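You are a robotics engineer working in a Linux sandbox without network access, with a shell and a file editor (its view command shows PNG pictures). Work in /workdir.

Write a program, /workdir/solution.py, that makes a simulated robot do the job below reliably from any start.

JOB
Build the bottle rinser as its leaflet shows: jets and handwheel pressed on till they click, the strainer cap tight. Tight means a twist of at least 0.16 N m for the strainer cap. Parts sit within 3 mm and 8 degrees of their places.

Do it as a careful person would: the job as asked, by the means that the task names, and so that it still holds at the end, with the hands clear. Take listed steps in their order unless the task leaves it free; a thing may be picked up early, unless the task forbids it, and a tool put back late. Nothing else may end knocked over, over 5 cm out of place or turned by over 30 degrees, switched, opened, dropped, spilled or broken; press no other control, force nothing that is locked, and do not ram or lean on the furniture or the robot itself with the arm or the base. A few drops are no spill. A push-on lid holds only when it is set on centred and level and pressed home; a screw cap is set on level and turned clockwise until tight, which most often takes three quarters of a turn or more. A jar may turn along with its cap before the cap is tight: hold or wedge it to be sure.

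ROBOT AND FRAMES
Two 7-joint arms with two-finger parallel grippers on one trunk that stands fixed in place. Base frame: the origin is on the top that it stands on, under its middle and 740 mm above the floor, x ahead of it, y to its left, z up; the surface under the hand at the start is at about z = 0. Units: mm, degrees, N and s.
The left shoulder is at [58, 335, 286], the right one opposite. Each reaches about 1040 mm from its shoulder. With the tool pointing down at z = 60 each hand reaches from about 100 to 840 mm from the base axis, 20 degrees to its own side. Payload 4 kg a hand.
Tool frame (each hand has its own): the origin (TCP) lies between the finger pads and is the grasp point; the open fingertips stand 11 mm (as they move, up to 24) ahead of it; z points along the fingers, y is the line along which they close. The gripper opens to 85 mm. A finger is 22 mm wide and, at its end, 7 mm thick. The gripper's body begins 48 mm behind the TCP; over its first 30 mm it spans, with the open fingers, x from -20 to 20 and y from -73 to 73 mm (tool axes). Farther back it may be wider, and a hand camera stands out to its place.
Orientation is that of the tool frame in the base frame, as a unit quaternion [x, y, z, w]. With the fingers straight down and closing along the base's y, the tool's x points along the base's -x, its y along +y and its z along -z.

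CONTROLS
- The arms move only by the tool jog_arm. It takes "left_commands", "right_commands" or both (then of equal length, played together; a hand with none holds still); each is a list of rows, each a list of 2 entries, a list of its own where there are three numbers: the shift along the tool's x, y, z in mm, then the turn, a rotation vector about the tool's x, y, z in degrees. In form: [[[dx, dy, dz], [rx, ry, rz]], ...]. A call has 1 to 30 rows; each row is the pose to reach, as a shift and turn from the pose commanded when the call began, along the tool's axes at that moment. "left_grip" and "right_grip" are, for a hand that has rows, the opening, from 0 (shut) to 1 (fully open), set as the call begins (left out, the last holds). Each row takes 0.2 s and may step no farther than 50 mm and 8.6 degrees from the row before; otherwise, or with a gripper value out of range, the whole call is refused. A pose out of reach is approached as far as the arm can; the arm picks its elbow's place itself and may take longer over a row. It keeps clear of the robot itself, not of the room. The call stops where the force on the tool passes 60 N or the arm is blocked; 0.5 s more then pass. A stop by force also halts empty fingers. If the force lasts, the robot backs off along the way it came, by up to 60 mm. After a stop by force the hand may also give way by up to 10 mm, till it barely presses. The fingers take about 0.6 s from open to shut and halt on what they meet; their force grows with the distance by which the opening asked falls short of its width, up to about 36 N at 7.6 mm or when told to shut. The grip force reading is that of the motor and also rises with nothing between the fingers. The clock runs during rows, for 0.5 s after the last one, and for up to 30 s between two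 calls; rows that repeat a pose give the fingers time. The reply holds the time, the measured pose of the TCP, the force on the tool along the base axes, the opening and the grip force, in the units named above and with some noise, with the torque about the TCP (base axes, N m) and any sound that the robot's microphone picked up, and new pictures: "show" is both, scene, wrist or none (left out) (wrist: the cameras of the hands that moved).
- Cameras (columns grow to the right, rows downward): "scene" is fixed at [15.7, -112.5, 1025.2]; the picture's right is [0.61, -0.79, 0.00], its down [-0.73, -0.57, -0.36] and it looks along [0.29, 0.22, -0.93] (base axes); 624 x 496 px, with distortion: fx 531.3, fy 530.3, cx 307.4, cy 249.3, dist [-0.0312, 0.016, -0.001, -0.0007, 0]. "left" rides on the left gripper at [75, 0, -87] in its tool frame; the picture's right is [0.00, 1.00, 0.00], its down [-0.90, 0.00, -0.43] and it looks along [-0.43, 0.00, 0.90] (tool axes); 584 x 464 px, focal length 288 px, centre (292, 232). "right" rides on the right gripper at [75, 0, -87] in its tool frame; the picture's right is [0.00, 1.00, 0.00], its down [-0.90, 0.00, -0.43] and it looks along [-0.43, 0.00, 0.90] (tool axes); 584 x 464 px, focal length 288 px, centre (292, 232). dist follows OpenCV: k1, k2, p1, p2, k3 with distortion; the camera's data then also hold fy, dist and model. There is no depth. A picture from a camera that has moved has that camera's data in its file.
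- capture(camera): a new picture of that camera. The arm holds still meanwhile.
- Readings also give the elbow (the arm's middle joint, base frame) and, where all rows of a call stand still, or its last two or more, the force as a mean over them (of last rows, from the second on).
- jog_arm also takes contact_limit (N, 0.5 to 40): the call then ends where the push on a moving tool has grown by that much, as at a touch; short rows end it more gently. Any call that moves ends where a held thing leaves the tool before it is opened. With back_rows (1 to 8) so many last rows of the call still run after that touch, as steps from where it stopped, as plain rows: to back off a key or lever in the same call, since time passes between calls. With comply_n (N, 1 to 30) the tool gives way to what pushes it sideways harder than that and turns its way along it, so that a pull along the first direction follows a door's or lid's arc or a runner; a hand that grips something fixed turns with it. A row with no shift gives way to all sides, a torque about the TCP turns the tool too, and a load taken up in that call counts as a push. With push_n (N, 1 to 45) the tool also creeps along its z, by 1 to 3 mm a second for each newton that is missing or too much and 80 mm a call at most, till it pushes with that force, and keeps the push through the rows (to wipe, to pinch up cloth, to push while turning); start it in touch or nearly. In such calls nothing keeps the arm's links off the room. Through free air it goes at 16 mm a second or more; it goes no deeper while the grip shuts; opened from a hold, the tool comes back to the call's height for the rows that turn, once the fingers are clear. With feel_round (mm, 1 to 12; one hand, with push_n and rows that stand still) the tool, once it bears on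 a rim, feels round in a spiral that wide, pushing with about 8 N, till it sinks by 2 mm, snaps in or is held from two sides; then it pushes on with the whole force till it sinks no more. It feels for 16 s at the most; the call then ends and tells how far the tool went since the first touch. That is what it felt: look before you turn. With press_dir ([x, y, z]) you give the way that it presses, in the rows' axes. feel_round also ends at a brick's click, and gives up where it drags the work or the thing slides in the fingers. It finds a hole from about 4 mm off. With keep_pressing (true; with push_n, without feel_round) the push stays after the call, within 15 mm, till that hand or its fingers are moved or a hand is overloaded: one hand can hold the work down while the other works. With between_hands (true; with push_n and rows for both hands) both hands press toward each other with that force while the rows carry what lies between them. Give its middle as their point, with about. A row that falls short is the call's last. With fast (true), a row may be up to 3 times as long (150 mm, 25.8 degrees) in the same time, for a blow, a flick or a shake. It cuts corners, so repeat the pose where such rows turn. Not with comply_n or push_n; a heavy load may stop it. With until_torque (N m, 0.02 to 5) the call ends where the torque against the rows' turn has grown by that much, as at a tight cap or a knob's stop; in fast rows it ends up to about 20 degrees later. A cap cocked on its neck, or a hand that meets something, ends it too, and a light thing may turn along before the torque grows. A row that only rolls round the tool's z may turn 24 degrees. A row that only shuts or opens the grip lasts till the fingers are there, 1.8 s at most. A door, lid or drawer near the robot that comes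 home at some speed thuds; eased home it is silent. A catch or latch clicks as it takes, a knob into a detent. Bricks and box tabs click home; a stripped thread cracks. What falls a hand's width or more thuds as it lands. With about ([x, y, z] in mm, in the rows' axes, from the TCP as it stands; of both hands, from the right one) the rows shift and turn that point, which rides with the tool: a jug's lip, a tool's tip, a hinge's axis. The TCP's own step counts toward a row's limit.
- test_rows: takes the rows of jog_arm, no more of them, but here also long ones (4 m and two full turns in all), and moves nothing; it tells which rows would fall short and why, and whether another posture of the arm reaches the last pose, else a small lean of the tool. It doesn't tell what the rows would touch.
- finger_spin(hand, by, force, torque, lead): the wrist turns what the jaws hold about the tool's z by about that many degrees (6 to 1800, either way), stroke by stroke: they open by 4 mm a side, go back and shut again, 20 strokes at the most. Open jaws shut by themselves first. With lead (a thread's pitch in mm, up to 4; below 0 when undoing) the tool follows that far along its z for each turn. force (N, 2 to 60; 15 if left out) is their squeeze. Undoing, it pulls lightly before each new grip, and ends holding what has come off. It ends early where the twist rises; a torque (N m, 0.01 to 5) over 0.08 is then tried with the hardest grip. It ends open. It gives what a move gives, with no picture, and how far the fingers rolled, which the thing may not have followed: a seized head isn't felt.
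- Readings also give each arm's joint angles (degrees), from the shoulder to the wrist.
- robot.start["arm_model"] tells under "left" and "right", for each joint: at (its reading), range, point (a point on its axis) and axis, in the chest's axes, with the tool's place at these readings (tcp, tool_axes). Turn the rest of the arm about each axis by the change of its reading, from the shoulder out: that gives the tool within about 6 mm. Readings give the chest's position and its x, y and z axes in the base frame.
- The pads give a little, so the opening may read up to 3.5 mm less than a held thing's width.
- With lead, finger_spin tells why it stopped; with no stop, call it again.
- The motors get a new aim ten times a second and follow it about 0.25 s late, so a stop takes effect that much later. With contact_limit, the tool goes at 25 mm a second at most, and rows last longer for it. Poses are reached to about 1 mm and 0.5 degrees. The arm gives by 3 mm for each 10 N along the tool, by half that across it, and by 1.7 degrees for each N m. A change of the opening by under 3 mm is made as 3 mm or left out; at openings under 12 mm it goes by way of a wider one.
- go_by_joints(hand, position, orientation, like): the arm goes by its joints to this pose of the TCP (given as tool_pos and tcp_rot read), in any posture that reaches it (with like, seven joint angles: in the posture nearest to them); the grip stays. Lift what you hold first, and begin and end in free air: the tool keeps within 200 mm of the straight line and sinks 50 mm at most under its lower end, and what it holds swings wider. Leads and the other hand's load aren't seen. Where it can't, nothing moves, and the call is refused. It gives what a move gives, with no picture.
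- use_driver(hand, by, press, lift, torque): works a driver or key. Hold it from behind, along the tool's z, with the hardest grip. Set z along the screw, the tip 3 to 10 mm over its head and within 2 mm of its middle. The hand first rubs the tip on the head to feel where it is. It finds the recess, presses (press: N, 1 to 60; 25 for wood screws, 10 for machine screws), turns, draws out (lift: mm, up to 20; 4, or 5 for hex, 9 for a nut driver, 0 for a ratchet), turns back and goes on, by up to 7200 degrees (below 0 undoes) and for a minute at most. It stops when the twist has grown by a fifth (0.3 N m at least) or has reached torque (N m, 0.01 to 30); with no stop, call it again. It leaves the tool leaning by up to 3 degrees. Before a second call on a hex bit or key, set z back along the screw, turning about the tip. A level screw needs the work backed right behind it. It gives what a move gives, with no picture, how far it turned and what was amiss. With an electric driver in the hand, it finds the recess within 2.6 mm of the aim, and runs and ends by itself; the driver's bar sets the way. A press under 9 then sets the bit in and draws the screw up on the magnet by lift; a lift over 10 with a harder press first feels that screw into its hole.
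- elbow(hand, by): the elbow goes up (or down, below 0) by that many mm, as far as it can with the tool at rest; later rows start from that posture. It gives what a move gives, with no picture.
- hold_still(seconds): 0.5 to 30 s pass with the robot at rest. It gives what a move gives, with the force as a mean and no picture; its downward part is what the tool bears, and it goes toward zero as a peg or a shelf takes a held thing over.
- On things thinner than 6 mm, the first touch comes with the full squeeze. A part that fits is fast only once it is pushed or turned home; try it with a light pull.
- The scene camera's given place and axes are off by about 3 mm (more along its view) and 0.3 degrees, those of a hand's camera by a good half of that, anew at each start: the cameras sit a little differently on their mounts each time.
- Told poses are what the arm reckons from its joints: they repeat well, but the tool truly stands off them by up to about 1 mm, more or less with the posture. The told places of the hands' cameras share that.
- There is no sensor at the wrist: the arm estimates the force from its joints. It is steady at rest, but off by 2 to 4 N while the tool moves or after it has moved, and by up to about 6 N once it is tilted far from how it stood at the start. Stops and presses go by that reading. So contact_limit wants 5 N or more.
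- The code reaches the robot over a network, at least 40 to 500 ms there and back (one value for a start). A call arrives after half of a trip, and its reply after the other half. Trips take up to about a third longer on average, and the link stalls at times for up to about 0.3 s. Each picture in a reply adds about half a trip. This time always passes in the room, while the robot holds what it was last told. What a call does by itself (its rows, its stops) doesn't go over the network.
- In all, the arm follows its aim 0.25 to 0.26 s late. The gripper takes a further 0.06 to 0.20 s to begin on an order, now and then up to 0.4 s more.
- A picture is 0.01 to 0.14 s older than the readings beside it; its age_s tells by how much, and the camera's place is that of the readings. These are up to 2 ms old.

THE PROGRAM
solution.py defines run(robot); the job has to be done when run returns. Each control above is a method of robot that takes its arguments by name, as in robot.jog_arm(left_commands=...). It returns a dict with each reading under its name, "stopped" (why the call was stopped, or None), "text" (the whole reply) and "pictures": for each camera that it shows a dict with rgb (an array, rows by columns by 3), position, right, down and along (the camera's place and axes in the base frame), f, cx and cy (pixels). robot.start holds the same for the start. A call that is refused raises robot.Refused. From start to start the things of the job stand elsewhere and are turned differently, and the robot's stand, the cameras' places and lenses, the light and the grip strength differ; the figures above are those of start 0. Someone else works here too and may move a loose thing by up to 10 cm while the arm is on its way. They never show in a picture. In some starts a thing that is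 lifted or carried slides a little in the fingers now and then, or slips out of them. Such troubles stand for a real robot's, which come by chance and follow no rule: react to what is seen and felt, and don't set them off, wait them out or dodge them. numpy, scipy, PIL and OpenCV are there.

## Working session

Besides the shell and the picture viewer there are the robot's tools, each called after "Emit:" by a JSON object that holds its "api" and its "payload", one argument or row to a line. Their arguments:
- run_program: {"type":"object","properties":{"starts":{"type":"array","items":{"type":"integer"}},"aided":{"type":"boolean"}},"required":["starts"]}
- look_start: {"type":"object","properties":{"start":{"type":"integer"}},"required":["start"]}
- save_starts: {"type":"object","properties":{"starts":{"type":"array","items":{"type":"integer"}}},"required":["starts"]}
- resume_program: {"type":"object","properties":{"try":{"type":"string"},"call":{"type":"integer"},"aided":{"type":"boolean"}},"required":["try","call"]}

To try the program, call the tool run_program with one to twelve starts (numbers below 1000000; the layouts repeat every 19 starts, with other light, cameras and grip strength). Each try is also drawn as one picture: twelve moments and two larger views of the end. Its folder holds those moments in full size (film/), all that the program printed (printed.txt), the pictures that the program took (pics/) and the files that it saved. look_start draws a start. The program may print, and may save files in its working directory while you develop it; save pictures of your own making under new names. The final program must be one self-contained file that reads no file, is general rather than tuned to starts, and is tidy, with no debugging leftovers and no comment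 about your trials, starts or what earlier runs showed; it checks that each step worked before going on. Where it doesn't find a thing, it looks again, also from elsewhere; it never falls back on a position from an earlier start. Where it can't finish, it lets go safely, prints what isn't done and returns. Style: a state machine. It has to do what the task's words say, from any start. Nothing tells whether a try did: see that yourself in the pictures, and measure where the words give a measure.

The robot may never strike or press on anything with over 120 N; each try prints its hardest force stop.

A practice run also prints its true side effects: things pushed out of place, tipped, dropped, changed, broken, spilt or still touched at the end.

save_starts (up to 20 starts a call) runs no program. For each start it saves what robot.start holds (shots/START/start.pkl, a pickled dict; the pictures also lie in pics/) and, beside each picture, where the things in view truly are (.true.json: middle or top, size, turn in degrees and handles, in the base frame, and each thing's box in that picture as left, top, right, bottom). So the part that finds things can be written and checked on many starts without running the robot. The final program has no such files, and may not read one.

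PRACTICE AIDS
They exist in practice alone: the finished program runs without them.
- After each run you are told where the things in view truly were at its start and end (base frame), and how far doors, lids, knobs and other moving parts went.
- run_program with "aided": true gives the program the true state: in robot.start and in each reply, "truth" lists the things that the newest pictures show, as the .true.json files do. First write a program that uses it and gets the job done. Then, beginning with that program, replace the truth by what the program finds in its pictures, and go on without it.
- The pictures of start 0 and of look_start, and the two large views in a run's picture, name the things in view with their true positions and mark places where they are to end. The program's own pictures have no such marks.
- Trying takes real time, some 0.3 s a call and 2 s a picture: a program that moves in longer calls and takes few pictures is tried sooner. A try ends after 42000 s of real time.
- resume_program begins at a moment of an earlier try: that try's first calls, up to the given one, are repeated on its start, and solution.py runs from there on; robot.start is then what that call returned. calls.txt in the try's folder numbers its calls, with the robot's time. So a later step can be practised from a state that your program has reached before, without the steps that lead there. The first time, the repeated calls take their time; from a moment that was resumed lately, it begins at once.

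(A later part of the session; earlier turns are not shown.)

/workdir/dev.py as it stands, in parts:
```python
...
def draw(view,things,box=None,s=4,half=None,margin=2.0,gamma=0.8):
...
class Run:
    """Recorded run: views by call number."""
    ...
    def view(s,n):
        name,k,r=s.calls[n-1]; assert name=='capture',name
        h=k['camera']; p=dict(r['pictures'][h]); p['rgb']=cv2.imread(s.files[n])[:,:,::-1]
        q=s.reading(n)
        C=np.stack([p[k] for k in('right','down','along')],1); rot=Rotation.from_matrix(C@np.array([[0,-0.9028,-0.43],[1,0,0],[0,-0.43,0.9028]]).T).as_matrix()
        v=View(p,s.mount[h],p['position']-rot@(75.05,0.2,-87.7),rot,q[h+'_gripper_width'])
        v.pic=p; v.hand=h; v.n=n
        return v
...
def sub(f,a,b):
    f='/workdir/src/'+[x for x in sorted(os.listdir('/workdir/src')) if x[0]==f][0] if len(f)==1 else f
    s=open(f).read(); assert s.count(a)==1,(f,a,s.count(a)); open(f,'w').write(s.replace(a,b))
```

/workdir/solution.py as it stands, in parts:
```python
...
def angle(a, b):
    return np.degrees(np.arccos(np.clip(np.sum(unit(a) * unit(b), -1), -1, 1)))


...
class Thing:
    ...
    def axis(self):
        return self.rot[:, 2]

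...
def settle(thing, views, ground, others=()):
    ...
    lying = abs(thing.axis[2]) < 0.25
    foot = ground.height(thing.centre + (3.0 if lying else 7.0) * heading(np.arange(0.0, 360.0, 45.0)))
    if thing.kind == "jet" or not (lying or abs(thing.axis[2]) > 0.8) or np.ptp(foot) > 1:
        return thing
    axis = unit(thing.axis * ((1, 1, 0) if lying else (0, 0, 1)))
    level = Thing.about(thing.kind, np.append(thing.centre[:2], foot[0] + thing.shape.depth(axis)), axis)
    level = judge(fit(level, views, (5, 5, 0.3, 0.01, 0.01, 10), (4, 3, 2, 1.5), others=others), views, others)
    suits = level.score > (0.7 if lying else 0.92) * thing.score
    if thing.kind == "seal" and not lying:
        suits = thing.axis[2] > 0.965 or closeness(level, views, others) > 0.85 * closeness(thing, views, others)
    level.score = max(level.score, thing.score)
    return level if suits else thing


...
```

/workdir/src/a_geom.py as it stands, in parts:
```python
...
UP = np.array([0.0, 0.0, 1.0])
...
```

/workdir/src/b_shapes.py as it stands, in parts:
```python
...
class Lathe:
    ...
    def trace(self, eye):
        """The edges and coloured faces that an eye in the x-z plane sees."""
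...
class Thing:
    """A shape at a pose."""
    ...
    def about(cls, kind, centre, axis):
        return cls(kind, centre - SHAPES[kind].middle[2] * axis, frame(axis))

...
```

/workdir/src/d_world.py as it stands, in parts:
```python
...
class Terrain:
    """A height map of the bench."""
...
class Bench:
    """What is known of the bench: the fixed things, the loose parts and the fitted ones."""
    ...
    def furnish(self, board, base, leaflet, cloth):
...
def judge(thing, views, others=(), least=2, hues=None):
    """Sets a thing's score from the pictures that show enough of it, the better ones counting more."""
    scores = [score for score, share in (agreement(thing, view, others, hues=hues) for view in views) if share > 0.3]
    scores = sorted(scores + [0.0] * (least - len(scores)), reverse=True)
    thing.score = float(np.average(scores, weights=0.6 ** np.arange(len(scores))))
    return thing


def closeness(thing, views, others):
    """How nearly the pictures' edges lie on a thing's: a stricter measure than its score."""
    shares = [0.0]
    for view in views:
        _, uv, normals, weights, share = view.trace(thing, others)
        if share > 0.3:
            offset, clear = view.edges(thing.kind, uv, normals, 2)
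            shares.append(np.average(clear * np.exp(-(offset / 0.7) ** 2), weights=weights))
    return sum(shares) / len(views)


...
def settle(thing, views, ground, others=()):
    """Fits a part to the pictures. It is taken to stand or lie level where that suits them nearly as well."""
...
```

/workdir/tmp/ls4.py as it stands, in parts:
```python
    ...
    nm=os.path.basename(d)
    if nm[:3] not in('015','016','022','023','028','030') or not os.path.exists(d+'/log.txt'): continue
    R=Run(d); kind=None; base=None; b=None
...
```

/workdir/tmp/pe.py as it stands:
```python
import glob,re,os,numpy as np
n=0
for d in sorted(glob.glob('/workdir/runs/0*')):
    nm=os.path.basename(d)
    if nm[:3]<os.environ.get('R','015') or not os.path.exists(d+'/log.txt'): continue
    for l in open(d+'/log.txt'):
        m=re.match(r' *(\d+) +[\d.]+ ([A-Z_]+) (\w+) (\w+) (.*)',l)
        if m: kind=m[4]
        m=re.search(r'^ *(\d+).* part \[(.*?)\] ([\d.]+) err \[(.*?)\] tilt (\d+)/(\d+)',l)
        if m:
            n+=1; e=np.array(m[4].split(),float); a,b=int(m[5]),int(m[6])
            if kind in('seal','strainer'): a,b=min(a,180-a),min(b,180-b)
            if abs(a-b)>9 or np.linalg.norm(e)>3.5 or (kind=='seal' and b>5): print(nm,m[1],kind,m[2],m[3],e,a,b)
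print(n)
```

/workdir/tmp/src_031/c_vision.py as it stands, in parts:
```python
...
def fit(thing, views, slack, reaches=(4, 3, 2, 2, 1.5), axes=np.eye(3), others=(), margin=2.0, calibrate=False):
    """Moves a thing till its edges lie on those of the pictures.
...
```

Emit:
{"api": "run_program", "payload": {
  "starts": [1909,1910,1911,1912,1917],
  "aided": true
}}

```text
start 1909: the program ran to its end; ended at 1334 s after 624 calls; force stops 0; side effects: none; picture: runs/031_start1909/film.png
truly, at the start (base frame, mm): cup seal middle [131.0, 203.0, 5.0], turned -108.0 degrees; neck cone middle [261.0, 290.0, 26.0], turned 109.0 degrees; cup seal middle [223.0, 356.0, 12.0], turned -157.0 degrees; neck cone middle [368.0, 187.0, 26.0], turned 5.0 degrees; cup seal middle [348.0, 334.0, 17.0], turned -161.0 degrees; neck cone middle [457.0, 273.0, 26.0], turned -89.0 degrees; cup seal middle [361.0, -171.0, 17.0], turned -146.0 degrees; neck cone middle [455.0, 176.0, 26.0], turned -98.0 degrees; mesh strainer middle [275.0, -248.0, 29.0], turned -8.0 degrees; spray jet middle [445.0, -130.0, 57.0], turned -90.0 degrees; spray jet middle [494.0, -69.0, 16.0], turned 47.0 degrees; spray jet middle [431.0, -325.0, 22.0], turned -165.0 degrees; spray jet middle [350.0, -317.0, 22.0], turned -180.0 degrees; strainer cap middle [370.0, -251.0, 26.0], turned 8.0 degrees; valve handwheel middle [174.0, -133.0, 11.0], turned 78.0 degrees; rinser leaflet middle [627.0, -3.0, 133.0], turned -90.0 degrees
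truly, at the end (base frame, mm): cup seal middle [284.0, 70.0, 43.0], turned -128.0 degrees; neck cone middle [284.0, 70.0, 61.0], turned 85.0 degrees; cup seal middle [283.0, -16.0, 43.0], turned -60.0 degrees; neck cone middle [370.0, -16.0, 61.0], turned -26.0 degrees; cup seal middle [370.0, -17.0, 43.0], turned 149.0 degrees; neck cone middle [370.0, 70.0, 61.0], turned -75.0 degrees; cup seal middle [370.0, 70.0, 43.0], turned -166.0 degrees; neck cone middle [283.0, -16.0, 61.0], turned -88.0 degrees; spray jet middle [370.0, 70.0, 80.0], turned 9.0 degrees; spray jet middle [284.0, -16.0, 81.0], turned -105.0 degrees; spray jet middle [284.0, 70.0, 81.0], turned 139.0 degrees; spray jet middle [370.0, -16.0, 80.0], turned 137.0 degrees; strainer cap middle [372.0, -88.0, 64.0], turned -12.0 degrees; valve handwheel middle [285.0, -88.0, 59.0], turned 38.0 degrees; blue work t-shirt middle [355.0, 567.0, 44.0], its own corners (two of the hem, then the upper outer ends) [[450.0, 577.0, 5.0], [345.0, 548.0, 2.0], [435.0, 697.0, 12.0], [425.0, 508.0, 1.0]], the middle of its top edge [244.0, 600.0, 5.0], 12% lying open
the rinser is built
calls 624 t 1333.5 real 2309 cpu 103 {'survey': 1, 'choose': 16, 'inspect': 15, 'pick': 15, 'carry': 18, 'insert': 15, 'engage': 7, 'leave': 15, 'examine': 22, 'secure': 7, 'offer': 3, 'take': 3, 'finish': 1}

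start 1910: the program ran to its end; ended at 1984 s after 835 calls; force stops 0; side effects: none; picture: runs/031_start1910/film.png
truly, at the start (base frame, mm): cup seal middle [197.0, 170.0, 17.0], turned 143.0 degrees; neck cone middle [192.0, 330.0, 14.0], turned 34.0 degrees; cup seal middle [38.0, 205.0, 5.0], turned 151.0 degrees; neck cone middle [284.0, 163.0, 26.0], turned 135.0 degrees; cup seal middle [271.0, 287.0, 17.0], turned -158.0 degrees; neck cone middle [387.0, 278.0, 26.0], turned -150.0 degrees; cup seal middle [338.0, -218.0, 17.0], turned -153.0 degrees; neck cone middle [390.0, 138.0, 26.0], turned 100.0 degrees; mesh strainer middle [183.0, -185.0, 29.0], turned 87.0 degrees; spray jet middle [272.0, -215.0, 22.0], turned 123.0 degrees; spray jet middle [433.0, 1.0, 17.0], turned 14.0 degrees; spray jet middle [395.0, -435.0, 10.0], turned 146.0 degrees; spray jet middle [360.0, -345.0, 22.0], turned -162.0 degrees; strainer cap middle [302.0, -290.0, 26.0], turned -90.0 degrees; valve handwheel middle [180.0, -345.0, 23.0], turned -90.0 degrees; rinser leaflet middle [569.0, -51.0, 133.0], turned -90.0 degrees
truly, at the end (base frame, mm): cup seal middle [234.0, -66.0, 43.0], turned -166.0 degrees; neck cone middle [234.0, 20.0, 61.0], turned -92.0 degrees; cup seal middle [234.0, 20.0, 43.0], turned -117.0 degrees; neck cone middle [320.0, -66.0, 61.0], turned 105.0 degrees; cup seal middle [320.0, -66.0, 43.0], turned 62.0 degrees; neck cone middle [320.0, 20.0, 61.0], turned -47.0 degrees; cup seal middle [320.0, 19.0, 43.0], turned -147.0 degrees; neck cone middle [234.0, -66.0, 61.0], turned 44.0 degrees; spray jet middle [320.0, 20.0, 81.0], turned 140.0 degrees; spray jet middle [235.0, -66.0, 81.0], turned -104.0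 degrees; spray jet middle [320.0, -66.0, 81.0], turned -14.0 degrees; spray jet middle [234.0, 20.0, 81.0], turned -45.0 degrees; strainer cap middle [322.0, -138.0, 64.0], turned 53.0 degrees; valve handwheel middle [235.0, -138.0, 59.0], turned -10.0 degrees; blue work t-shirt middle [305.0, 517.0, 44.0], its own corners (two of the hem, then the upper outer ends) [[400.0, 527.0, 5.0], [295.0, 498.0, 2.0], [385.0, 647.0, 12.0], [375.0, 458.0, 1.0]], the middle of its top edge [194.0, 550.0, 5.0], 12% lying open
pick: the seal isn't in the fingers
carry: stopped (left hand): the held thing left the tool; the commanded pose is now the measured one
pick: the seal isn't where it was
carry: stopped (left hand): the held thing left the tool; the commanded pose is now the measured one
recover: the cone isn't in the fingers
carry: fuzz drop of jet
recover: the jet isn't in the fingers
pick: the jet isn't in the fingers
set_down: fuzz drop of jet
recover: the jet isn't in the fingers
the rinser is built
calls 835 t 1984.2 real 2907 cpu 136 {'survey': 2, 'choose': 31, 'inspect': 24, 'pick': 22, 'carry': 22, 'insert': 15, 'engage': 7, 'leave': 15, 'examine': 20, 'secure': 5, 'recover': 10, 'search': 5, 'offer': 4, 'take': 4, 'set_down': 2, 'finish': 1}

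start 1911: the program ran to its end; ended at 1712 s after 898 calls; force stops 1, the hardest at 60 N; side effects: none; picture: runs/031_start1911/film.png
truly, at the start (base frame, mm): cup seal middle [320.0, 369.0, 5.0], turned 1.0 degrees; neck cone middle [309.0, 256.0, 26.0], turned -67.0 degrees; cup seal middle [212.0, 294.0, 14.0], turned -79.0 degrees; neck cone middle [361.0, 178.0, 26.0], turned -94.0 degrees; cup seal middle [99.0, 143.0, 5.0], turned -41.0 degrees; neck cone middle [493.0, 285.0, 20.0], turned 164.0 degrees; cup seal middle [326.0, -180.0, 17.0], turned -43.0 degrees; neck cone middle [432.0, 184.0, 26.0], turned 77.0 degrees; mesh strainer middle [196.0, -139.0, 17.0], turned -24.0 degrees; spray jet middle [471.0, 24.0, 22.0], turned 14.0 degrees; spray jet middle [466.0, -25.0, 19.0], turned 47.0 degrees; spray jet middle [408.0, -314.0, 22.0], turned 155.0 degrees; spray jet middle [338.0, -356.0, 17.0], turned -36.0 degrees; strainer cap middle [380.0, -262.0, 26.0], turned 104.0 degrees; valve handwheel middle [254.0, -271.0, 23.0], turned 27.0 degrees; rinser leaflet middle [614.0, -49.0, 133.0], turned -88.0 degrees
truly, at the end (base frame, mm): cup seal middle [284.0, 70.0, 43.0], turned -68.0 degrees; neck cone middle [370.0, -16.0, 61.0], turned -93.0 degrees; cup seal middle [370.0, -16.0, 43.0], turned 14.0 degrees; neck cone middle [284.0, -16.0, 61.0], turned -115.0 degrees; cup seal middle [284.0, -16.0, 43.0], turned -9.0 degrees; neck cone middle [285.0, 70.0, 61.0], turned 149.0 degrees; cup seal middle [370.0, 70.0, 43.0], turned 47.0 degrees; neck cone middle [370.0, 70.0, 61.0], turned -14.0 degrees; spray jet middle [283.0, -17.0, 81.0], turned 6.0 degrees; spray jet middle [284.0, 70.0, 80.0],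 turned -171.0 degrees; spray jet middle [370.0, 70.0, 80.0], turned 143.0 degrees; spray jet middle [370.0, -16.0, 80.0], turned -128.0 degrees; strainer cap middle [372.0, -88.0, 64.0], turned 95.0 degrees; valve handwheel middle [285.0, -88.0, 59.0], turned 157.0 degrees; blue work t-shirt middle [355.0, 568.0, 44.0], its own corners (two of the hem, then the upper outer ends) [[449.0, 577.0, 5.0], [344.0, 548.0, 2.0], [435.0, 697.0, 12.0], [424.0, 508.0, 1.0]], the middle of its top edge [244.0, 600.0, 5.0], 12% lying open
pick: the seal isn't in the fingers
carry: fuzz drop of cone
recover: the cone isn't in the fingers
carry: fuzz drop of cone
recover: the cone isn't in the fingers
pick: the cone isn't in the fingers
carry: stopped (left hand): the held thing left the tool; the commanded pose is now the measured one
recover: the cone isn't in the fingers
carry: fuzz drop of cone
recover: the cone isn't in the fingers
offer: fuzz drop of jet
recover: the jet isn't in the fingers
pick: the fingers didn't close on the jet alone
offer: stopped (right hand): the held thing left the tool; the commanded pose is now the measured one
recover: the jet isn't in the fingers
pick: the fingers didn't close on the jet alone
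pick: the fingers didn't close on the jet alone
the rinser is built
calls 898 t 1711.8 real 2693 cpu 150 {'survey': 1, 'choose': 37, 'inspect': 28, 'pick': 27, 'carry': 25, 'insert': 15, 'engage': 7, 'leave': 15, 'examine': 20, 'secure': 5, 'recover': 17, 'search': 8, 'set_down': 1, 'offer': 6, 'take': 4, 'finish': 1}

start 1912: the program ran to its end; ended at 1415 s after 723 calls; force stops 0; side effects: none; picture: runs/031_start1912/film.png
truly, at the start (base frame, mm): cup seal middle [280.0, 148.0, 17.0], turned -87.0 degrees; neck cone middle [189.0, 337.0, 14.0], turned -94.0 degrees; cup seal middle [364.0, 256.0, 17.0], turned -89.0 degrees; neck cone middle [345.0, 173.0, 26.0], turned -90.0 degrees; cup seal middle [355.0, 348.0, 17.0], turned -126.0 degrees; neck cone middle [427.0, 346.0, 26.0], turned -12.0 degrees; cup seal middle [397.0, -150.0, 17.0], turned 151.0 degrees; neck cone middle [423.0, 202.0, 26.0], turned -177.0 degrees; mesh strainer middle [205.0, -150.0, 17.0], turned -14.0 degrees; spray jet middle [349.0, -162.0, 22.0], turned -83.0 degrees; spray jet middle [507.0, -197.0, 10.0], turned -11.0 degrees; spray jet middle [445.0, -234.0, 57.0], turned -90.0 degrees; spray jet middle [386.0, -322.0, 22.0], turned -10.0 degrees; strainer cap middle [326.0, -282.0, 26.0], turned -127.0 degrees; valve handwheel middle [229.0, -318.0, 23.0], turned 171.0 degrees; rinser base middle [338.0, 0.0, 36.0], turned -90.0 degrees
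truly, at the end (base frame, mm): cup seal middle [370.0, 70.0, 43.0], turned 84.0 degrees; neck cone middle [284.0, 70.0, 61.0], turned 100.0 degrees; cup seal middle [285.0, -16.0, 43.0], turned -150.0 degrees; neck cone middle [285.0, -16.0, 61.0], turned -80.0 degrees; neck cone middle [370.0, 70.0, 61.0], turned 16.0 degrees; neck cone middle [370.0, -16.0, 61.0], turned 103.0 degrees; spray jet middle [370.0, -16.0, 81.0], turned -125.0 degrees; spray jet middle [284.0, -16.0, 81.0], turned -38.0 degrees; spray jet middle [370.0, 70.0, 80.0], turned -13.0 degrees; spray jet middle [284.0, 70.0, 81.0], turned -127.0 degrees; strainer cap middle [372.0, -88.0, 64.0], turned -151.0 degrees; valve handwheel middle [285.0, -88.0, 59.0], turned -62.0 degrees; blue work t-shirt middle [355.0, 568.0, 44.0], its own corners (two of the hem, then the upper outer ends) [[449.0, 577.0, 5.0], [344.0, 548.0, 2.0], [435.0, 697.0, 12.0], [424.0, 508.0, 1.0]], the middle of its top edge [244.0, 600.0, 5.0], 12% lying open
pick: the cap isn't where it was
carry: fuzz drop of cap
recover: the cap isn't in the fingers
carry: fuzz drop of cap
recover: the cap isn't in the fingers
offer: fuzz drop of jet
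recover: the jet isn't in the fingers
the rinser is built
calls 723 t 1414.7 real 2325 cpu 116 {'survey': 1, 'choose': 26, 'inspect': 21, 'pick': 19, 'carry': 21, 'insert': 15, 'engage': 7, 'leave': 15, 'examine': 21, 'search': 4, 'recover': 7, 'secure': 6, 'offer': 4, 'take': 3, 'finish': 1}

start 1917: the program ran to its end; ended at 1520 s after 818 calls; force stops 0; side effects: none; picture: runs/031_start1917/film.png
truly, at the start (base frame, mm): cup seal middle [250.0, 57.0, 17.0], turned -128.0 degrees; neck cone middle [200.0, 162.0, 20.0], turned 173.0 degrees; cup seal middle [265.0, 255.0, 14.0], turned 102.0 degrees; neck cone middle [345.0, 73.0, 26.0], turned -90.0 degrees; cup seal middle [313.0, 245.0, 17.0], turned 88.0 degrees; neck cone middle [450.0, 223.0, 26.0], turned 69.0 degrees; cup seal middle [356.0, -282.0, 17.0], turned -116.0 degrees; neck cone middle [461.0, 80.0, 26.0], turned -111.0 degrees; mesh strainer middle [257.0, -247.0, 29.0], turned 66.0 degrees; spray jet middle [500.0, -141.0, 15.0], turned 138.0 degrees; spray jet middle [519.0, -312.0, 10.0], turned -154.0 degrees; spray jet middle [396.0, -399.0, 22.0], turned -179.0 degrees; spray jet middle [345.0, -396.0, 22.0], turned 115.0 degrees; strainer cap middle [388.0, -468.0, 20.0], turned 46.0 degrees; valve handwheel middle [192.0, -266.0, 11.0], turned 30.0 degrees; rinser leaflet middle [627.0, -101.0, 133.0], turned -92.0 degrees
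truly, at the end (base frame, mm): cup seal middle [284.0, -116.0, 43.0], turned 152.0 degrees; neck cone middle [284.0, -30.0, 61.0], turned -135.0 degrees; cup seal middle [284.0, -30.0, 43.0], turned 1.0 degrees; neck cone middle [284.0, -116.0, 61.0], turned -73.0 degrees; cup seal middle [370.0, -117.0, 43.0], turned -90.0 degrees; neck cone middle [370.0, -31.0, 61.0], turned 59.0 degrees; cup seal middle [370.0, -30.0, 43.0], turned -53.0 degrees; neck cone middle [370.0, -116.0, 61.0], turned -164.0 degrees; spray jet middle [370.0, -116.0, 81.0], turned -131.0 degrees; spray jet middle [283.0, -115.0, 81.0], turned 143.0 degrees; spray jet middle [284.0, -30.0, 81.0], turned 171.0 degrees; spray jet middle [370.0, -30.0, 81.0], turned 166.0 degrees; strainer cap middle [372.0, -188.0, 64.0], turned -157.0 degrees; valve handwheel middle [285.0, -188.0, 59.0], turned 60.0 degrees; blue work t-shirt middle [355.0, 467.0, 44.0], its own corners (two of the hem, then the upper outer ends) [[450.0, 477.0, 5.0], [345.0, 448.0, 2.0], [435.0, 597.0, 12.0], [425.0, 408.0, 1.0]], the middle of its top edge [244.0, 500.0, 5.0], 12% lying open; rinser base middle [338.0, -100.0, 36.0], turned -90.0 degrees
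pick: the cap isn't where it was
carry: fuzz drop of seal
recover: the seal isn't in the fingers
carry: fuzz drop of cone
recover: the cone isn't in the fingers
offer: fuzz drop of jet
recover: the jet isn't in the fingers
carry: fuzz drop of jet
recover: the jet isn't in the fingers
carry: fuzz drop of jet
recover: the jet isn't in the fingers
pick: the fingers met something
set_down: fuzz drop of jet
recover: the jet isn't in the fingers
the rinser is built
calls 818 t 1520.0 real 2375 cpu 145 {'survey': 1, 'choose': 32, 'inspect': 25, 'pick': 23, 'carry': 25, 'insert': 15, 'engage': 7, 'leave': 15, 'examine': 20, 'recover': 14, 'secure': 5, 'search': 6, 'offer': 6, 'take': 5, 'set_down': 1, 'finish': 1}
```

```bash
cd /workdir; grep -n -i "force on the tool passed\|passed 60\|stopped" runs/031_start1911/log.txt | grep -v "changed by\|left the tool" | cut -c1-260; grep -n TROUBLE runs/031_start191[01]/log.txt | cut -c1-150
```

```text
112: 117  379.5       fin r {'by': 900, 'force': 15, 'torque': 0.26, 'lead': 2.5} [372.0, -87.5, 85.9] F [-0.1, -0.3, 0.1] w 51.6 ['fingers rolled: 144.0', 'strokes: 3', 'stopped: the twist at the wrist rose to the torque asked for']
145: 143  421.5       jog r {'push_n': 15, 'feel_round': 4} [280.3, -84.5, 80.5] F [-1.0, 0.9, 1.7] w 35.6 ['the right tool went since the first touch: [0.7, 0.3, -0.6]', 'stopped in row 8 (right hand): it sank and bears again, or is held from two sides; the c
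295: 265  614.1       jog l {'push_n': 30} [281.2, -14.9, 70.8] F [1.3, -0.2, 1.2] w 23.2 ['stopped in row 7 (left hand): the force on the tool passed its limit at 60 N (the readings are from after the ']
1054: 884 1685.6       jog r {'push_n': 15, 'feel_round': 4} [285.8, -17.3, 132.5] F [0.0, 0.5, 2.6] w 13.6 ['the right tool went since the first touch: [3.2, -2.9, -6.0]', 'stopped in row 8 (right hand): it sank and bears again, or is held from two sides; the
runs/031_start1910/log.txt:182: 175  522.7 !! TROUBLE the seal isn't in the fingers
runs/031_start1910/log.txt:257: 237  661.8 !! TROUBLE stopped (left hand): the held thing left the tool; the commanded pose is now the measured one
runs/031_start1910/log.txt:305: 274  745.8 !! TROUBLE the seal isn't where it was
runs/031_start1910/log.txt:465: 403 1029.4 !! TROUBLE stopped (left hand): the held thing left the tool; the commanded pose is now the measured one
runs/031_start1910/log.txt:470: 406 1032.7 !! TROUBLE the cone isn't in the fingers
runs/031_start1910/log.txt:721: 611 1491.5 !! TROUBLE fuzz drop of jet
runs/031_start1910/log.txt:726: 614 1494.6 !! TROUBLE the jet isn't in the fingers
runs/031_start1910/log.txt:755: 640 1540.4 !! TROUBLE the jet isn't in the fingers
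runs/031_start1910/log.txt:866: 749 1787.3 !! TROUBLE fuzz drop of jet
runs/031_start1910/log.txt:871: 752 1790.7 !! TROUBLE the jet isn't in the fingers
runs/031_start1911/log.txt:320: 286  656.0 !! TROUBLE the seal isn't in the fingers
runs/031_start1911/log.txt:465: 403  827.0 !! TROUBLE fuzz drop of cone
runs/031_start1911/log.txt:470: 406  829.7 !! TROUBLE the cone isn't in the fingers
runs/031_start1911/log.txt:501: 432  866.1 !! TROUBLE fuzz drop of cone
runs/031_start1911/log.txt:506: 435  868.5 !! TROUBLE the cone isn't in the fingers
runs/031_start1911/log.txt:565: 484  940.2 !! TROUBLE the cone isn't in the fingers
runs/031_start1911/log.txt:592: 507  971.7 !! TROUBLE stopped (left hand): the held thing left the tool; the commanded pose is now the measured one
runs/031_start1911/log.txt:597: 510  974.4 !! TROUBLE the cone isn't in the fingers
runs/031_start1911/log.txt:628: 536 1013.2 !! TROUBLE fuzz drop of cone
runs/031_start1911/log.txt:633: 539 1015.9 !! TROUBLE the cone isn't in the fingers
runs/031_start1911/log.txt:729: 618 1139.1 !! TROUBLE fuzz drop of jet
runs/031_start1911/log.txt:734: 621 1141.5 !! TROUBLE the jet isn't in the fingers
runs/031_start1911/log.txt:758: 642 1178.0 !! TROUBLE the fingers didn't close on the jet alone
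runs/031_start1911/log.txt:901: 759 1416.5 !! TROUBLE stopped (right hand): the held thing left the tool; the commanded pose is now the measured one
runs/031_start1911/log.txt:906: 762 1419.1 !! TROUBLE the jet isn't in the fingers
runs/031_start1911/log.txt:986: 829 1552.2 !! TROUBLE the fingers didn't close on the jet alone
runs/031_start1911/log.txt:1004: 843 1583.6 !! TROUBLE the fingers didn't close on the jet alone
```

```bash
cd /workdir && W=240 ./lg 031_start1911 236 292; python3 - <<'E'
from dev import *
R=Run('031_start1911')
print(R.calls[264][1]); print(R.calls[264][2]['text'])
E
```

```text
237 update {} 0.2s
237 PICK left seal [-43. -15.2]
237 part [ 98.5 142.6 4.6] 0.97 err [-0.5 -0.4 -0.4] tilt 0/0 setbacks 0 | grasp ('3.3', 'seat', 52.0, 'lean 30', '[-9.7 0. 25.7]') 1.1s
238 jog l {grip0.61} [142.9, 103.0, 90.9] F [0.9, 0.5, 0.8] w 52.4 
241 jog l {cl10} [104.3, 142.0, 35.1] F [1.9, -0.8, -0.2] w 52.4 
242 jog l {cl8} [103.9, 141.6, 26.8] F [2.1, -0.2, -0.3] w 52.4 
243 jog l {grip0.38} [103.8, 141.7, 26.8] F [2.1, -0.3, -0.1] w 32.4 
244 jog l {cl20} [103.5, 141.0, 38.7] F [3.1, -0.5, -2.5] w 32.4 
245 jog l [104.0, 141.3, 82.7] F [3.6, -0.4, -2.5] w 32.4 
246 held [-9.9 -0.5 25.5] pitch 30.1 d [-0.2 -0.5 -0.1] 0.0 score 0.97 err [-0.2 -1.2 -0.4] tilt 0/0 0.0s
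246 CARRY left seal [-43. -15.2]
248 INSERT left seal [-43. -15.2]
249 held [-9.8 -0.7 25.5] pitch 30.1 d [ 0.1 -0.2 0. ] 0.0 score 0.97 err [-0.4 -1. -0.5] tilt 0/0 0.0s
249 base True [327.5 -1.8 37.7] yaw 0.02 score 0.74
250 jog l {cl10} [289.7, -15.2, 88.0] F [1.6, 0.6, 0.6] w 32.4 
251 held [-9.8 -0.7 25.5] pitch 30.1 d [-0. -0. 0.] 0.0 score 0.97 err [-0.3 -1.1 -0.3] tilt 0/0 0.0s
252 jog l {cl10} [289.8, -15.4, 81.7] F [3.0, -0.8, 0.4] w 32.4 
253 jog l {cl10} [290.3, -15.2, 74.6] F [2.5, -0.2, 2.1] w 32.4 
253 LEAVE left seal [-43. -15.2]
254 jog l {grip0.51} [290.4, -15.2, 74.2] F [2.2, -0.4, -0.4] w 43.6 
255 jog l [289.9, -15.1, 97.7] F [2.4, 0.5, -1.5] w 43.6 
255 EXAMINE left seal [-43. -15.2]
259 base True [326.5 -0.9 39. ] yaw 0.38 score 0.78
259 seated [ 0.8 -0.7 11.8] tilt 1.0 score 0.96 err [-0.5 -1. 1.1] tilt 1/2 0.1s
259 SECURE left seal [-43. -15.2]
260 jog l {grip0.27} [337.6, -44.1, 138.7] F [2.8, 1.6, 0.6] w 23.6 
262 base True [325.9 -0.8 39.8] yaw 0.46 score 0.83
263 jog l {cl10} [283.3, -16.0, 89.8] F [1.3, -0.4, 0.7] w 23.6 
264 jog l {cl7} [282.9, -14.9, 82.3] F [1.5, 0.9, 0.1] w 23.6 ['row 7: touch
265 jog l {'push_n': 30} [281.2, -14.9, 70.8] F [1.3, -0.2, 1.2] w 23.2 ['row 7: the force on the tool passed its limit at 60 N (the readings are from after the ']
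266 jog l [281.3, -15.0, 70.9] F [1.1, -0.1, 1.3] w 23.2 
267 jog l [281.6, -14.9, 99.0] F [0.7, 1.1, -1.1] w 23.2 
267 EXAMINE left seal [-43. -15.2]
271 base True [326.2 -1. 40.1] yaw 0.53 score 0.82
271 seated [ 0.3 -0.9 -0.7] tilt 12.8 score 0.95 err [-0.7 -0.5 0.6] tilt 13/0 0.1s
271 CHOOSE left seal [-43. -15.2]
271 INSPECT left seal [-43. 70.8]
276 update {} 0.2s
276 PICK left seal [-43. 70.8]
276 part [319.3 368.2 8. ] 0.92 err [-0.7 -0.8 3. ] tilt 17/0 setbacks 0 | grasp ('19.9', 'seat', 52.0, 'lean 12', '[-4.5 0. 26.8]') 0.5s
277 jog l {grip0.61} [362.6, 382.2, 99.7] F [1.4, -0.7, 0.4] w 52.4 
281 jog l {cl10} [315.2, 371.7, 38.2] F [0.0, 0.1, 0.5] w 52.4 
282 jog l {cl8} [315.8, 370.3, 30.6] F [0.7, 0.6, 0.1] w 52.4 
283 jog l {grip0.38} [315.8, 370.5, 30.7] F [1.2, 1.1, 0.9] w 32.4 
284 jog l {cl20} [316.2, 370.4, 42.0] F [0.4, 0.6, -0.4] w 32.4 
285 jog l [315.6, 371.1, 90.1] F [0.8, 1.0, -0.8] w 32.4 
286 held [-4.9 0. 27. ] pitch 19.7 d [0. 0. 0.] 0.0 score 0.00 err [-2.8 0.4 62.1] tilt 17/0 0.3s
286 !! TROUBLE the seal isn't in the fingers
286 RECOVER left seal [-43. 70.8]
287 jog l [313.3, 373.0, 110.1] F [1.5, 0.3, -0.4] w 32.4 
287 CHOOSE left seal [-43. 70.8]
287 SEARCH left seal [-43. 70.8]
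{'left_commands': [[[0.0, 0.0, 0.0], [0.0, 0.0, 0.0]], [[0.0, 0.0, 0.0], [0.0, 0.0, 0.0]], [[0.0, 0.0, 0.0], [0.0, 0.0, 0.0]], [[0.0, 0.0, 0.0], [0.0, 0.0, 0.0]], [[0.0, 0.0, 0.0], [0.0, 0.0, 0.0]], [[0.0, 0.0, 0.0], [0.0, 0.0, 0.0]], [[0.0, 0.0, 0.0], [0.0, 0.0, 0.0]], [[0.0, 0.0, 0.0], [0.0, 0.0, 0.0]]], 'push_n': 30, 'press_dir': [0.14579764710822837, 0.004032540452602522, 0.9893062138262363], 'about': [4.335929566703373e-15, -9.191580129788435e-15, 24.17551923682023]}
t: 614.1
left_tool_pos: [281.2, -14.9, 70.8]
left_tcp_rot: [0.502, 0.865, 0.0, 0.001]
left_ft_force: [1.3, -0.2, 1.2]
left_mean force: [0.24, 2.69, 19.01]
left_ft_torque: [-0.11, 0.05, 0.12]
left_gripper_width: 23.2
left_grip_force: 0.1
left_joint angles: [33.2, 38.7, -35.1, 111.1, 33.6, 40.6, 151.6]
left_elbow: [280.9, 192.8, 616.0]
right_tool_pos: [329.8, -429.7, 300.0]
right_tcp_rot: [0.708, -0.707, -0.002, 0.001]
right_ft_force: [-0.3, -0.2, -0.6]
right_mean force: [-0.25, -0.19, -0.63]
right_ft_torque: [-0.06, -0.05, -0.09]
right_gripper_width: 23.2
right_grip_force: 0.0
right_joint angles: [-9.9, -1.7, 10.5, 109.6, 0.3, 72.2, -69.6]
right_elbow: [48.0, -332.9, 706.2]
left joints allow a turn about the tool's z of: [50.0, -360.0]
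chest position: [0.1, -0.0, 285.7]
chest axes: [[1.0, 0.0, 0.0], [0.0, 1.0, 0.0], [0.0, 0.0, 1.0]]
stops so far: 1, the hardest at 60 N
stopped in row 7 (left hand): the force on the tool passed its limit at 60 N (the readings are from after the stop); the commanded pose is now the measured one
```

```bash
cd /workdir && R=031 python3 - < tmp/pe.py; cat > tmp/ls5.py <<'E'
from dev import *
R=Run('031_start1911')
b=Bench([np.array([58,335,286.]),np.array([58,-335,286.])])
b.furnish(Thing('board',(348.18,0.71,12),np.eye(3)),Thing('base',(327.5,0,38),np.eye(3)),Thing('leaflet',(540,0,0),np.eye(3)),np.zeros(Terrain.CELLS,bool))
g=Terrain(b.fixed)
ns=[k for k in R.files if k<=276][-2:]; V=[R.view(k) for k in ns]; print([v.pos for v in V])
s=Thing.about('seal',np.array([320,369,4.5]),UP)
a=settle(s,V,g); print(a.centre,a.axis,a.score,closeness(a,V,[g]))
row=[draw(v,[a],half=55,s=3) for v in V]
for zs in (0.3,3):
    l=judge(fit(s,V,(5,5,zs,.01,.01,10),(4,3,2,1.5),others=[g]),V,[g]); print(zs,l.centre,l.score,closeness(l,V,[g]))
row+=[draw(v,[l],half=55,s=3) for v in V]
cv2.imwrite('tmp/o.png',np.hstack(row))
E
python3 - < tmp/ls5.py; W=200 ./lg 031_start1910 160 176; W=200 ./lg 031_start1910 228 275
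```

```text
031_start1909 235 seal 222.6 356.3  11.8 0.90 [-0.4  0.3 -0.2] 29 31
031_start1911 198 seal 211.2 293.5  14.7 0.85 [-0.8 -0.5  0.7] 36 38
031_start1911 276 seal 319.3 368.2   8.  0.92 [-0.7 -0.8  3. ] 17 0
031_start1912 257 seal 355.3 348.8  18.  0.95 [0.3 0.8 1. ] 10 0
031_start1917 314 seal 264.9 254.1  15.4 0.85 [-0.1 -0.9  1.4] 38 38
106
[array([287.36, 341.84, 197.66]), array([309.85, 433.06, 190.87])]
[319.3  368.2    8.05] [-0.29 -0.05  0.96] 0.9188632491914439 0.5821208789699011
0.3 [319.28 368.01   4.57] 0.9540139304993389 0.4296320772321486
3 [319.05 368.33   7.29] 0.9517961183911455 0.5340974204122744
165 update {'jet': 1} 0.4s
165 PICK right seal [43. 70.8]
165 part [ 338.6 -218.2 16.6] 0.97 err [ 0.6 -0.2 -0.4] tilt 0/0 setbacks 0 | grasp ('3.0', 'seat', 52.0, 'lean 30', '[-9.7 -0. 25.7]') 0.9s
166 jog r {grip0.61} [388.4, -185.5, 103.0] F [0.0, 2.1, -0.1] w 52.0 
170 jog r {cl10} [342.1, -220.0, 47.7] F [0.6, 0.4, -0.4] w 52.0 
171 jog r {cl8} [342.7, -220.6, 39.4] F [-0.1, 0.8, -0.7] w 52.0 
172 jog r {grip0.38} [342.9, -220.4, 38.8] F [0.9, 1.3, -0.7] w 32.8 
173 jog r {cl20} [343.6, -220.1, 51.2] F [0.2, 1.4, -2.5] w 32.8 
174 jog r [343.2, -220.4, 83.6] F [0.9, 1.6, -2.1] w 32.8 
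175 held [-9. 0. 25.6] pitch 30.3 d [0.3 0. 0.2] 0.0 score 0.21 err [ 1.5 0.6 44.1] tilt 0/0 0.1s
175 !! TROUBLE the seal isn't in the fingers
175 RECOVER right seal [43. 70.8]
176 jog r [342.8, -220.6, 103.5] F [-0.4, 1.7, -2.9] w 32.8 
176 CHOOSE right seal [43. 70.8]
176 SEARCH right seal [43. 70.8]
228 jog l {grip0.61} [169.8, 115.1, 102.6] F [0.8, 1.0, 1.1] w 52.8 
231 jog l {cl10} [200.6, 166.2, 47.4] F [0.9, 0.1, 1.8] w 52.8 
232 jog l {cl8} [201.0, 165.7, 39.3] F [0.4, 0.0, 0.7] w 52.8 
233 jog l {grip0.38} [201.1, 165.6, 39.5] F [0.5, 0.1, 1.5] w 31.2 
234 jog l {cl20} [201.2, 166.0, 50.8] F [1.1, -0.5, -0.9] w 31.2 
235 jog l [201.3, 166.3, 82.7] F [0.4, 0.2, -1.8] w 31.2 
236 held [-9.1 -0. 26.5] pitch 29.6 d [ 0.2 -0. 0.1] 0.0 score 0.92 err [-0.6 -0.8 -0.1] tilt 0/0 0.0s
236 CARRY left seal [-43. -15.2]
237 go_ l [207.0, 121.7, 141.4] F [1.7, 1.0, 0.3] w 31.2 ['stopped: LEFT
237 !! TROUBLE stopped: LEFT
237 RECOVER left seal [-43. -15.2]
238 jog l {cl10} [207.0, 121.7, 156.3] F [1.3, 0.2, -2.3] w 31.2 
239 jog l [207.3, 121.3, 161.4] F [0.7, 1.0, -1.7] w 31.2 
240 held [-9. -0.1 26.5] pitch 29.6 d [ 0.1 -0.1 0. ] 0.0 score 0.84 err [-0.6 -0.9 -0. ] tilt 27/27 0.0s
240 CARRY left seal [-43. -15.2]
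241 INSERT left seal [-43. -15.2]
242 held [-9.3 -0.2 26.4] pitch 29.6 d [-0.3 -0.1 -0.2] 0.0 score 0.90 err [-0.4 -1.1 0.7] tilt 0/1 0.0s
242 base True [276.3 -51.4 36.4] yaw 0.69 score 0.69
243 jog l {cl10} [239.8, -65.0, 88.5] F [-0.3, -0.4, 0.1] w 31.2 
244 held [-9.3 -0.8 26.3] pitch 29.6 d [-0.1 -0.6 -0. ] 0.0 score 0.90 err [-0.9 -2.4 0.3] tilt 0/1 0.0s
245 jog l {cl10} [238.9, -64.9, 79.9] F [-0.3, -1.1, 0.6] w 31.2 
246 jog l {cl10} [239.5, -65.3, 76.1] F [-0.9, -0.6, 2.5] w 32.8 
246 LEAVE left seal [-43. -15.2]
247 jog l {grip0.51} [238.9, -64.2, 74.1] F [-0.5, -0.7, -0.2] w 42.8 
248 jog l [239.2, -65.1, 98.1] F [-0.3, 0.4, -2.3] w 42.8 
248 EXAMINE left seal [-43. -15.2]
252 base True [276.1 -51.9 37.9] yaw 0.27 score 0.74
252 seated [ 0.4 -0.1 10.9] tilt 1.5 score 0.96 err [-0.4 -1.3 -0.6] tilt 2/2 0.1s
252 SECURE left seal [-43. -15.2]
253 jog l {grip0.27} [286.1, -94.5, 139.2] F [0.4, 1.8, -0.8] w 22.8 
255 base True [275.1 -51.4 39.2] yaw 0.33 score 0.78
256 jog l {cl10} [232.2, -67.3, 87.6] F [0.4, 0.0, 0.5] w 22.8 
257 jog l {cl7} [232.6, -67.1, 74.6] F [-0.1, 0.7, 6.3] w 23.2 
258 jog l {'push_n': 30} [232.3, -67.2, 68.3] F [-0.4, 2.5, 30.2] w 23.6 
259 jog l [232.3, -67.5, 69.3] F [-1.5, 4.1, 7.5] w 23.2 
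260 jog l [233.0, -67.7, 94.0] F [0.9, 0.6, -2.1] w 22.8 
260 EXAMINE left seal [-43. -15.2]
264 base True [275.2 -51.6 39.1] yaw 0.46 score 0.77
264 seated [ 0.4 -1. -0.4] tilt 10.4 score 0.95 err [-1.4 -1.3 0.2] tilt 10/0 0.1s
264 CHOOSE left seal [-43. -15.2]
264 INSPECT left seal [43. 70.8]
270 update {} 0.2s
270 PICK left seal [43. 70.8]
270 part [ 36.9 204.2 4.6] 0.89 err [-1.1 -0.8 -0.4] tilt 0/0 setbacks 0 | grasp ('5.2', 'seat', 52.0, 'lean 30', '[-9.8 0. 25.7]') 1.4s
271 jog l {grip0.61} [89.7, 190.1, 94.2] F [1.1, -0.2, -0.1] w 52.0 
274 !! TROUBLE the seal isn't where it was
274 RECOVER left seal [43. 70.8]
275 jog l [39.5, 201.4, 101.1] F [1.0, -0.3, -2.0] w 52.0 
275 CHOOSE left seal [43. 70.8]
```

View /workdir/tmp/o.png

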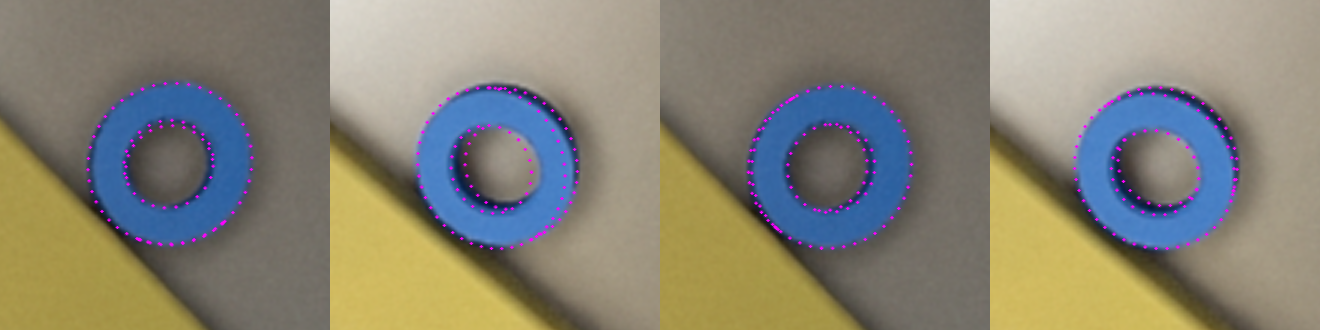

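```bash
cd /workdir && python3 - <<'E'
from dev import *
sub('d','''    """How nearly the pictures' edges lie on a thing's: a stricter measure than its score."""
    shares = [0.0]
    for view in views:
        _, uv, normals, weights, share = view.trace(thing, others)
''','''    """How nearly the pictures' edges lie on a thing's, with a little shift allowed in each; stricter than its score."""
    shares = []
    for view in views:
        shifted = fit(thing, [view], (1.5, 1.5, 0.05, 0.01, 0.01, 0.01), (2, 1.5), others=others)
        _, uv, normals, weights, share = view.trace(shifted, others)
''')
E
sed -i "s/'028','030')/'028','030','031')/" tmp/ls4.py; time python3 - < tmp/ls4.py | grep -v 028_start1900; python3 - < tmp/ls5.py
```

```text
015_start16 280 [44.  43.  43.3  1.2  1.2  0.8  1. ] [480. 170.  16.]
015_start7 254 [38.  36.  35.7  2.3  2.3  0.8  1. ] [162. 334.  16.]
016_start12 207 [0.  2.  6.3 0.5 1.1 1.  1. ] [356. 347.  18.]
016_start17 195 [ 0.  13.  14.2  0.1  0.3  1.   1. ] [313. 244.  17.]
016_start17 273 [38.  20.  39.7 -1.6  1.7  0.8  1. ] [265. 252.  12.]
016_start3 239 [39.  40.  38.9  1.3  1.2  0.9  1. ] [372. 356.  15.]
016_start3 261 [35.   4.  33.5 -0.6  1.2  0.9  1. ] [211. 228.  12.]
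016_start4 304 [38.  35.  35.4 -0.3 -0.3  0.8  1. ] [212. 294.  14.]
016_start8 231 [26.   0.  24.6 -6.5  0.2  0.9  1. ] [204. 179.   4.]
022_start11 190 [38.   7.  35.4 -1.3 -1.   0.9  1. ] [212. 294.  13.]
022_start9 245 [31.  11.  29.2 -2.4 -0.1  0.9  1. ] [223. 354.  10.]
023_start1902 225 [28.  26.  25.6 -2.1 -2.   0.9  1. ] [206. 289.  10.]
023_start1902 265 [25.   0.  23.7 -6.5  1.1  0.9  1. ] [219. 363.   4.]
028_start1903 318 [39.  39.  40.7  1.6  1.7  0.9  1. ] [373. 355.  16.]
028_start1903 358 [36.  33.  33.3  1.1  1.1  0.9  1. ] [211. 228.  14.]
028_start1907 323 [38.  35.  35.2 -1.2 -1.2  0.8  1. ] [162. 336.  13.]
028_start1907 392 [44.  26.  42.1 -3.1 -0.7  0.9  1. ] [181. 132.  24.]
028_start1916 288 [44.  44.  43.7  1.2  1.1  0.8  1. ] [479. 169.  16.]
028_start1918 236 [36.   5.  34.8 -0.2  1.1  0.9  1. ] [258. 356.  14.]
030_start1904 272 [38.  18.  38.3 -3.   0.4  0.9  1. ] [213. 294.  11.]
030_start1908 369 [26.   0.  23.5 -6.5 -0.7  0.9  1. ] [205. 179.   4.]
031_start1909 235 [31.  29.  29.  -0.2 -0.2  0.9  1. ] [223. 356.  12.]
031_start1911 198 [38.  36.  36.3  0.7  0.7  0.8  1. ] [211. 294.  15.]
031_start1912 257 [ 0.  10.   4.1  1.   0.4  1.   1. ] [355. 349.  18.]
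031_start1917 169 [0.  5.  4.3 0.3 0.3 1.  1. ] [313. 244.  17.]
031_start1917 314 [38.  38.  41.1  1.4  1.8  0.9  1. ] [265. 254.  15.]
159
[array([287.36, 341.84, 197.66]), array([309.85, 433.06, 190.87])]
[319.29 368.     4.57] [-0.  0.  1.] 0.9536720204030095 0.4840400406898583
0.3 [319.28 368.01   4.57] 0.9540139304993389 0.4845337019341274
3 [319.05 368.33   7.29] 0.9517961183911455 0.5752151822564406
real	0m41.834s
user	0m44.915s
sys	0m0.586s
```

```bash
cd /workdir && python3 - <<'E'
from dev import *
sub('d','''    if thing.kind == "seal" and not lying:
        suits = thing.axis[2] > 0.965 or closeness(level, views, others) > 0.85 * closeness(thing, views, others)
''','''    if suits and thing.kind == "seal" and 15 < angle(thing.axis, UP) < 45:
        suits = closeness(level, views, others) > 0.85 * closeness(thing, views, others)
''')
E
python3 - < tmp/ls4.py | awk '{print}' | grep -v 028_start1900 | awk -F'[][]' '{split($2,a," "); if (a[1]-a[3]>5 || a[3]-a[1]>5 || NF<3) print}'; awk 'length>120 {print FILENAME": "FNR": "length}' src/*.py; ./mk final; rm -rf tmp/src_032; cp -r src tmp/src_032; grep -n -i "truth\|open(\|pickle\|debug\|start [0-9]\|trial" solution.py; grep -n "print(" solution.py; md5sum solution.py; python3 -c "print([(n,n%19) for n in (40001,51234,62007,73310,84521,95678,106789,117001,128456,139999,150123,161616)])"
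```

```text
016_start12 207 [0.  2.  6.3 0.5 1.1 1.  1. ] [356. 347.  18.]
016_start17 195 [ 0.  13.  14.2  0.1  0.3  1.   1. ] [313. 244.  17.]
159
2235 solution.py
1668:                print(f"{state.name.lower()}: {trouble}")
1672:        print("not fitted: " + ", ".join(missing) if missing else "the rinser is built")
419e953af3c6019fd908b7303968c9b2  solution.py
[(40001, 6), (51234, 10), (62007, 10), (73310, 8), (84521, 9), (95678, 13), (106789, 9), (117001, 18), (128456, 16), (139999, 7), (150123, 4), (161616, 2)]
```

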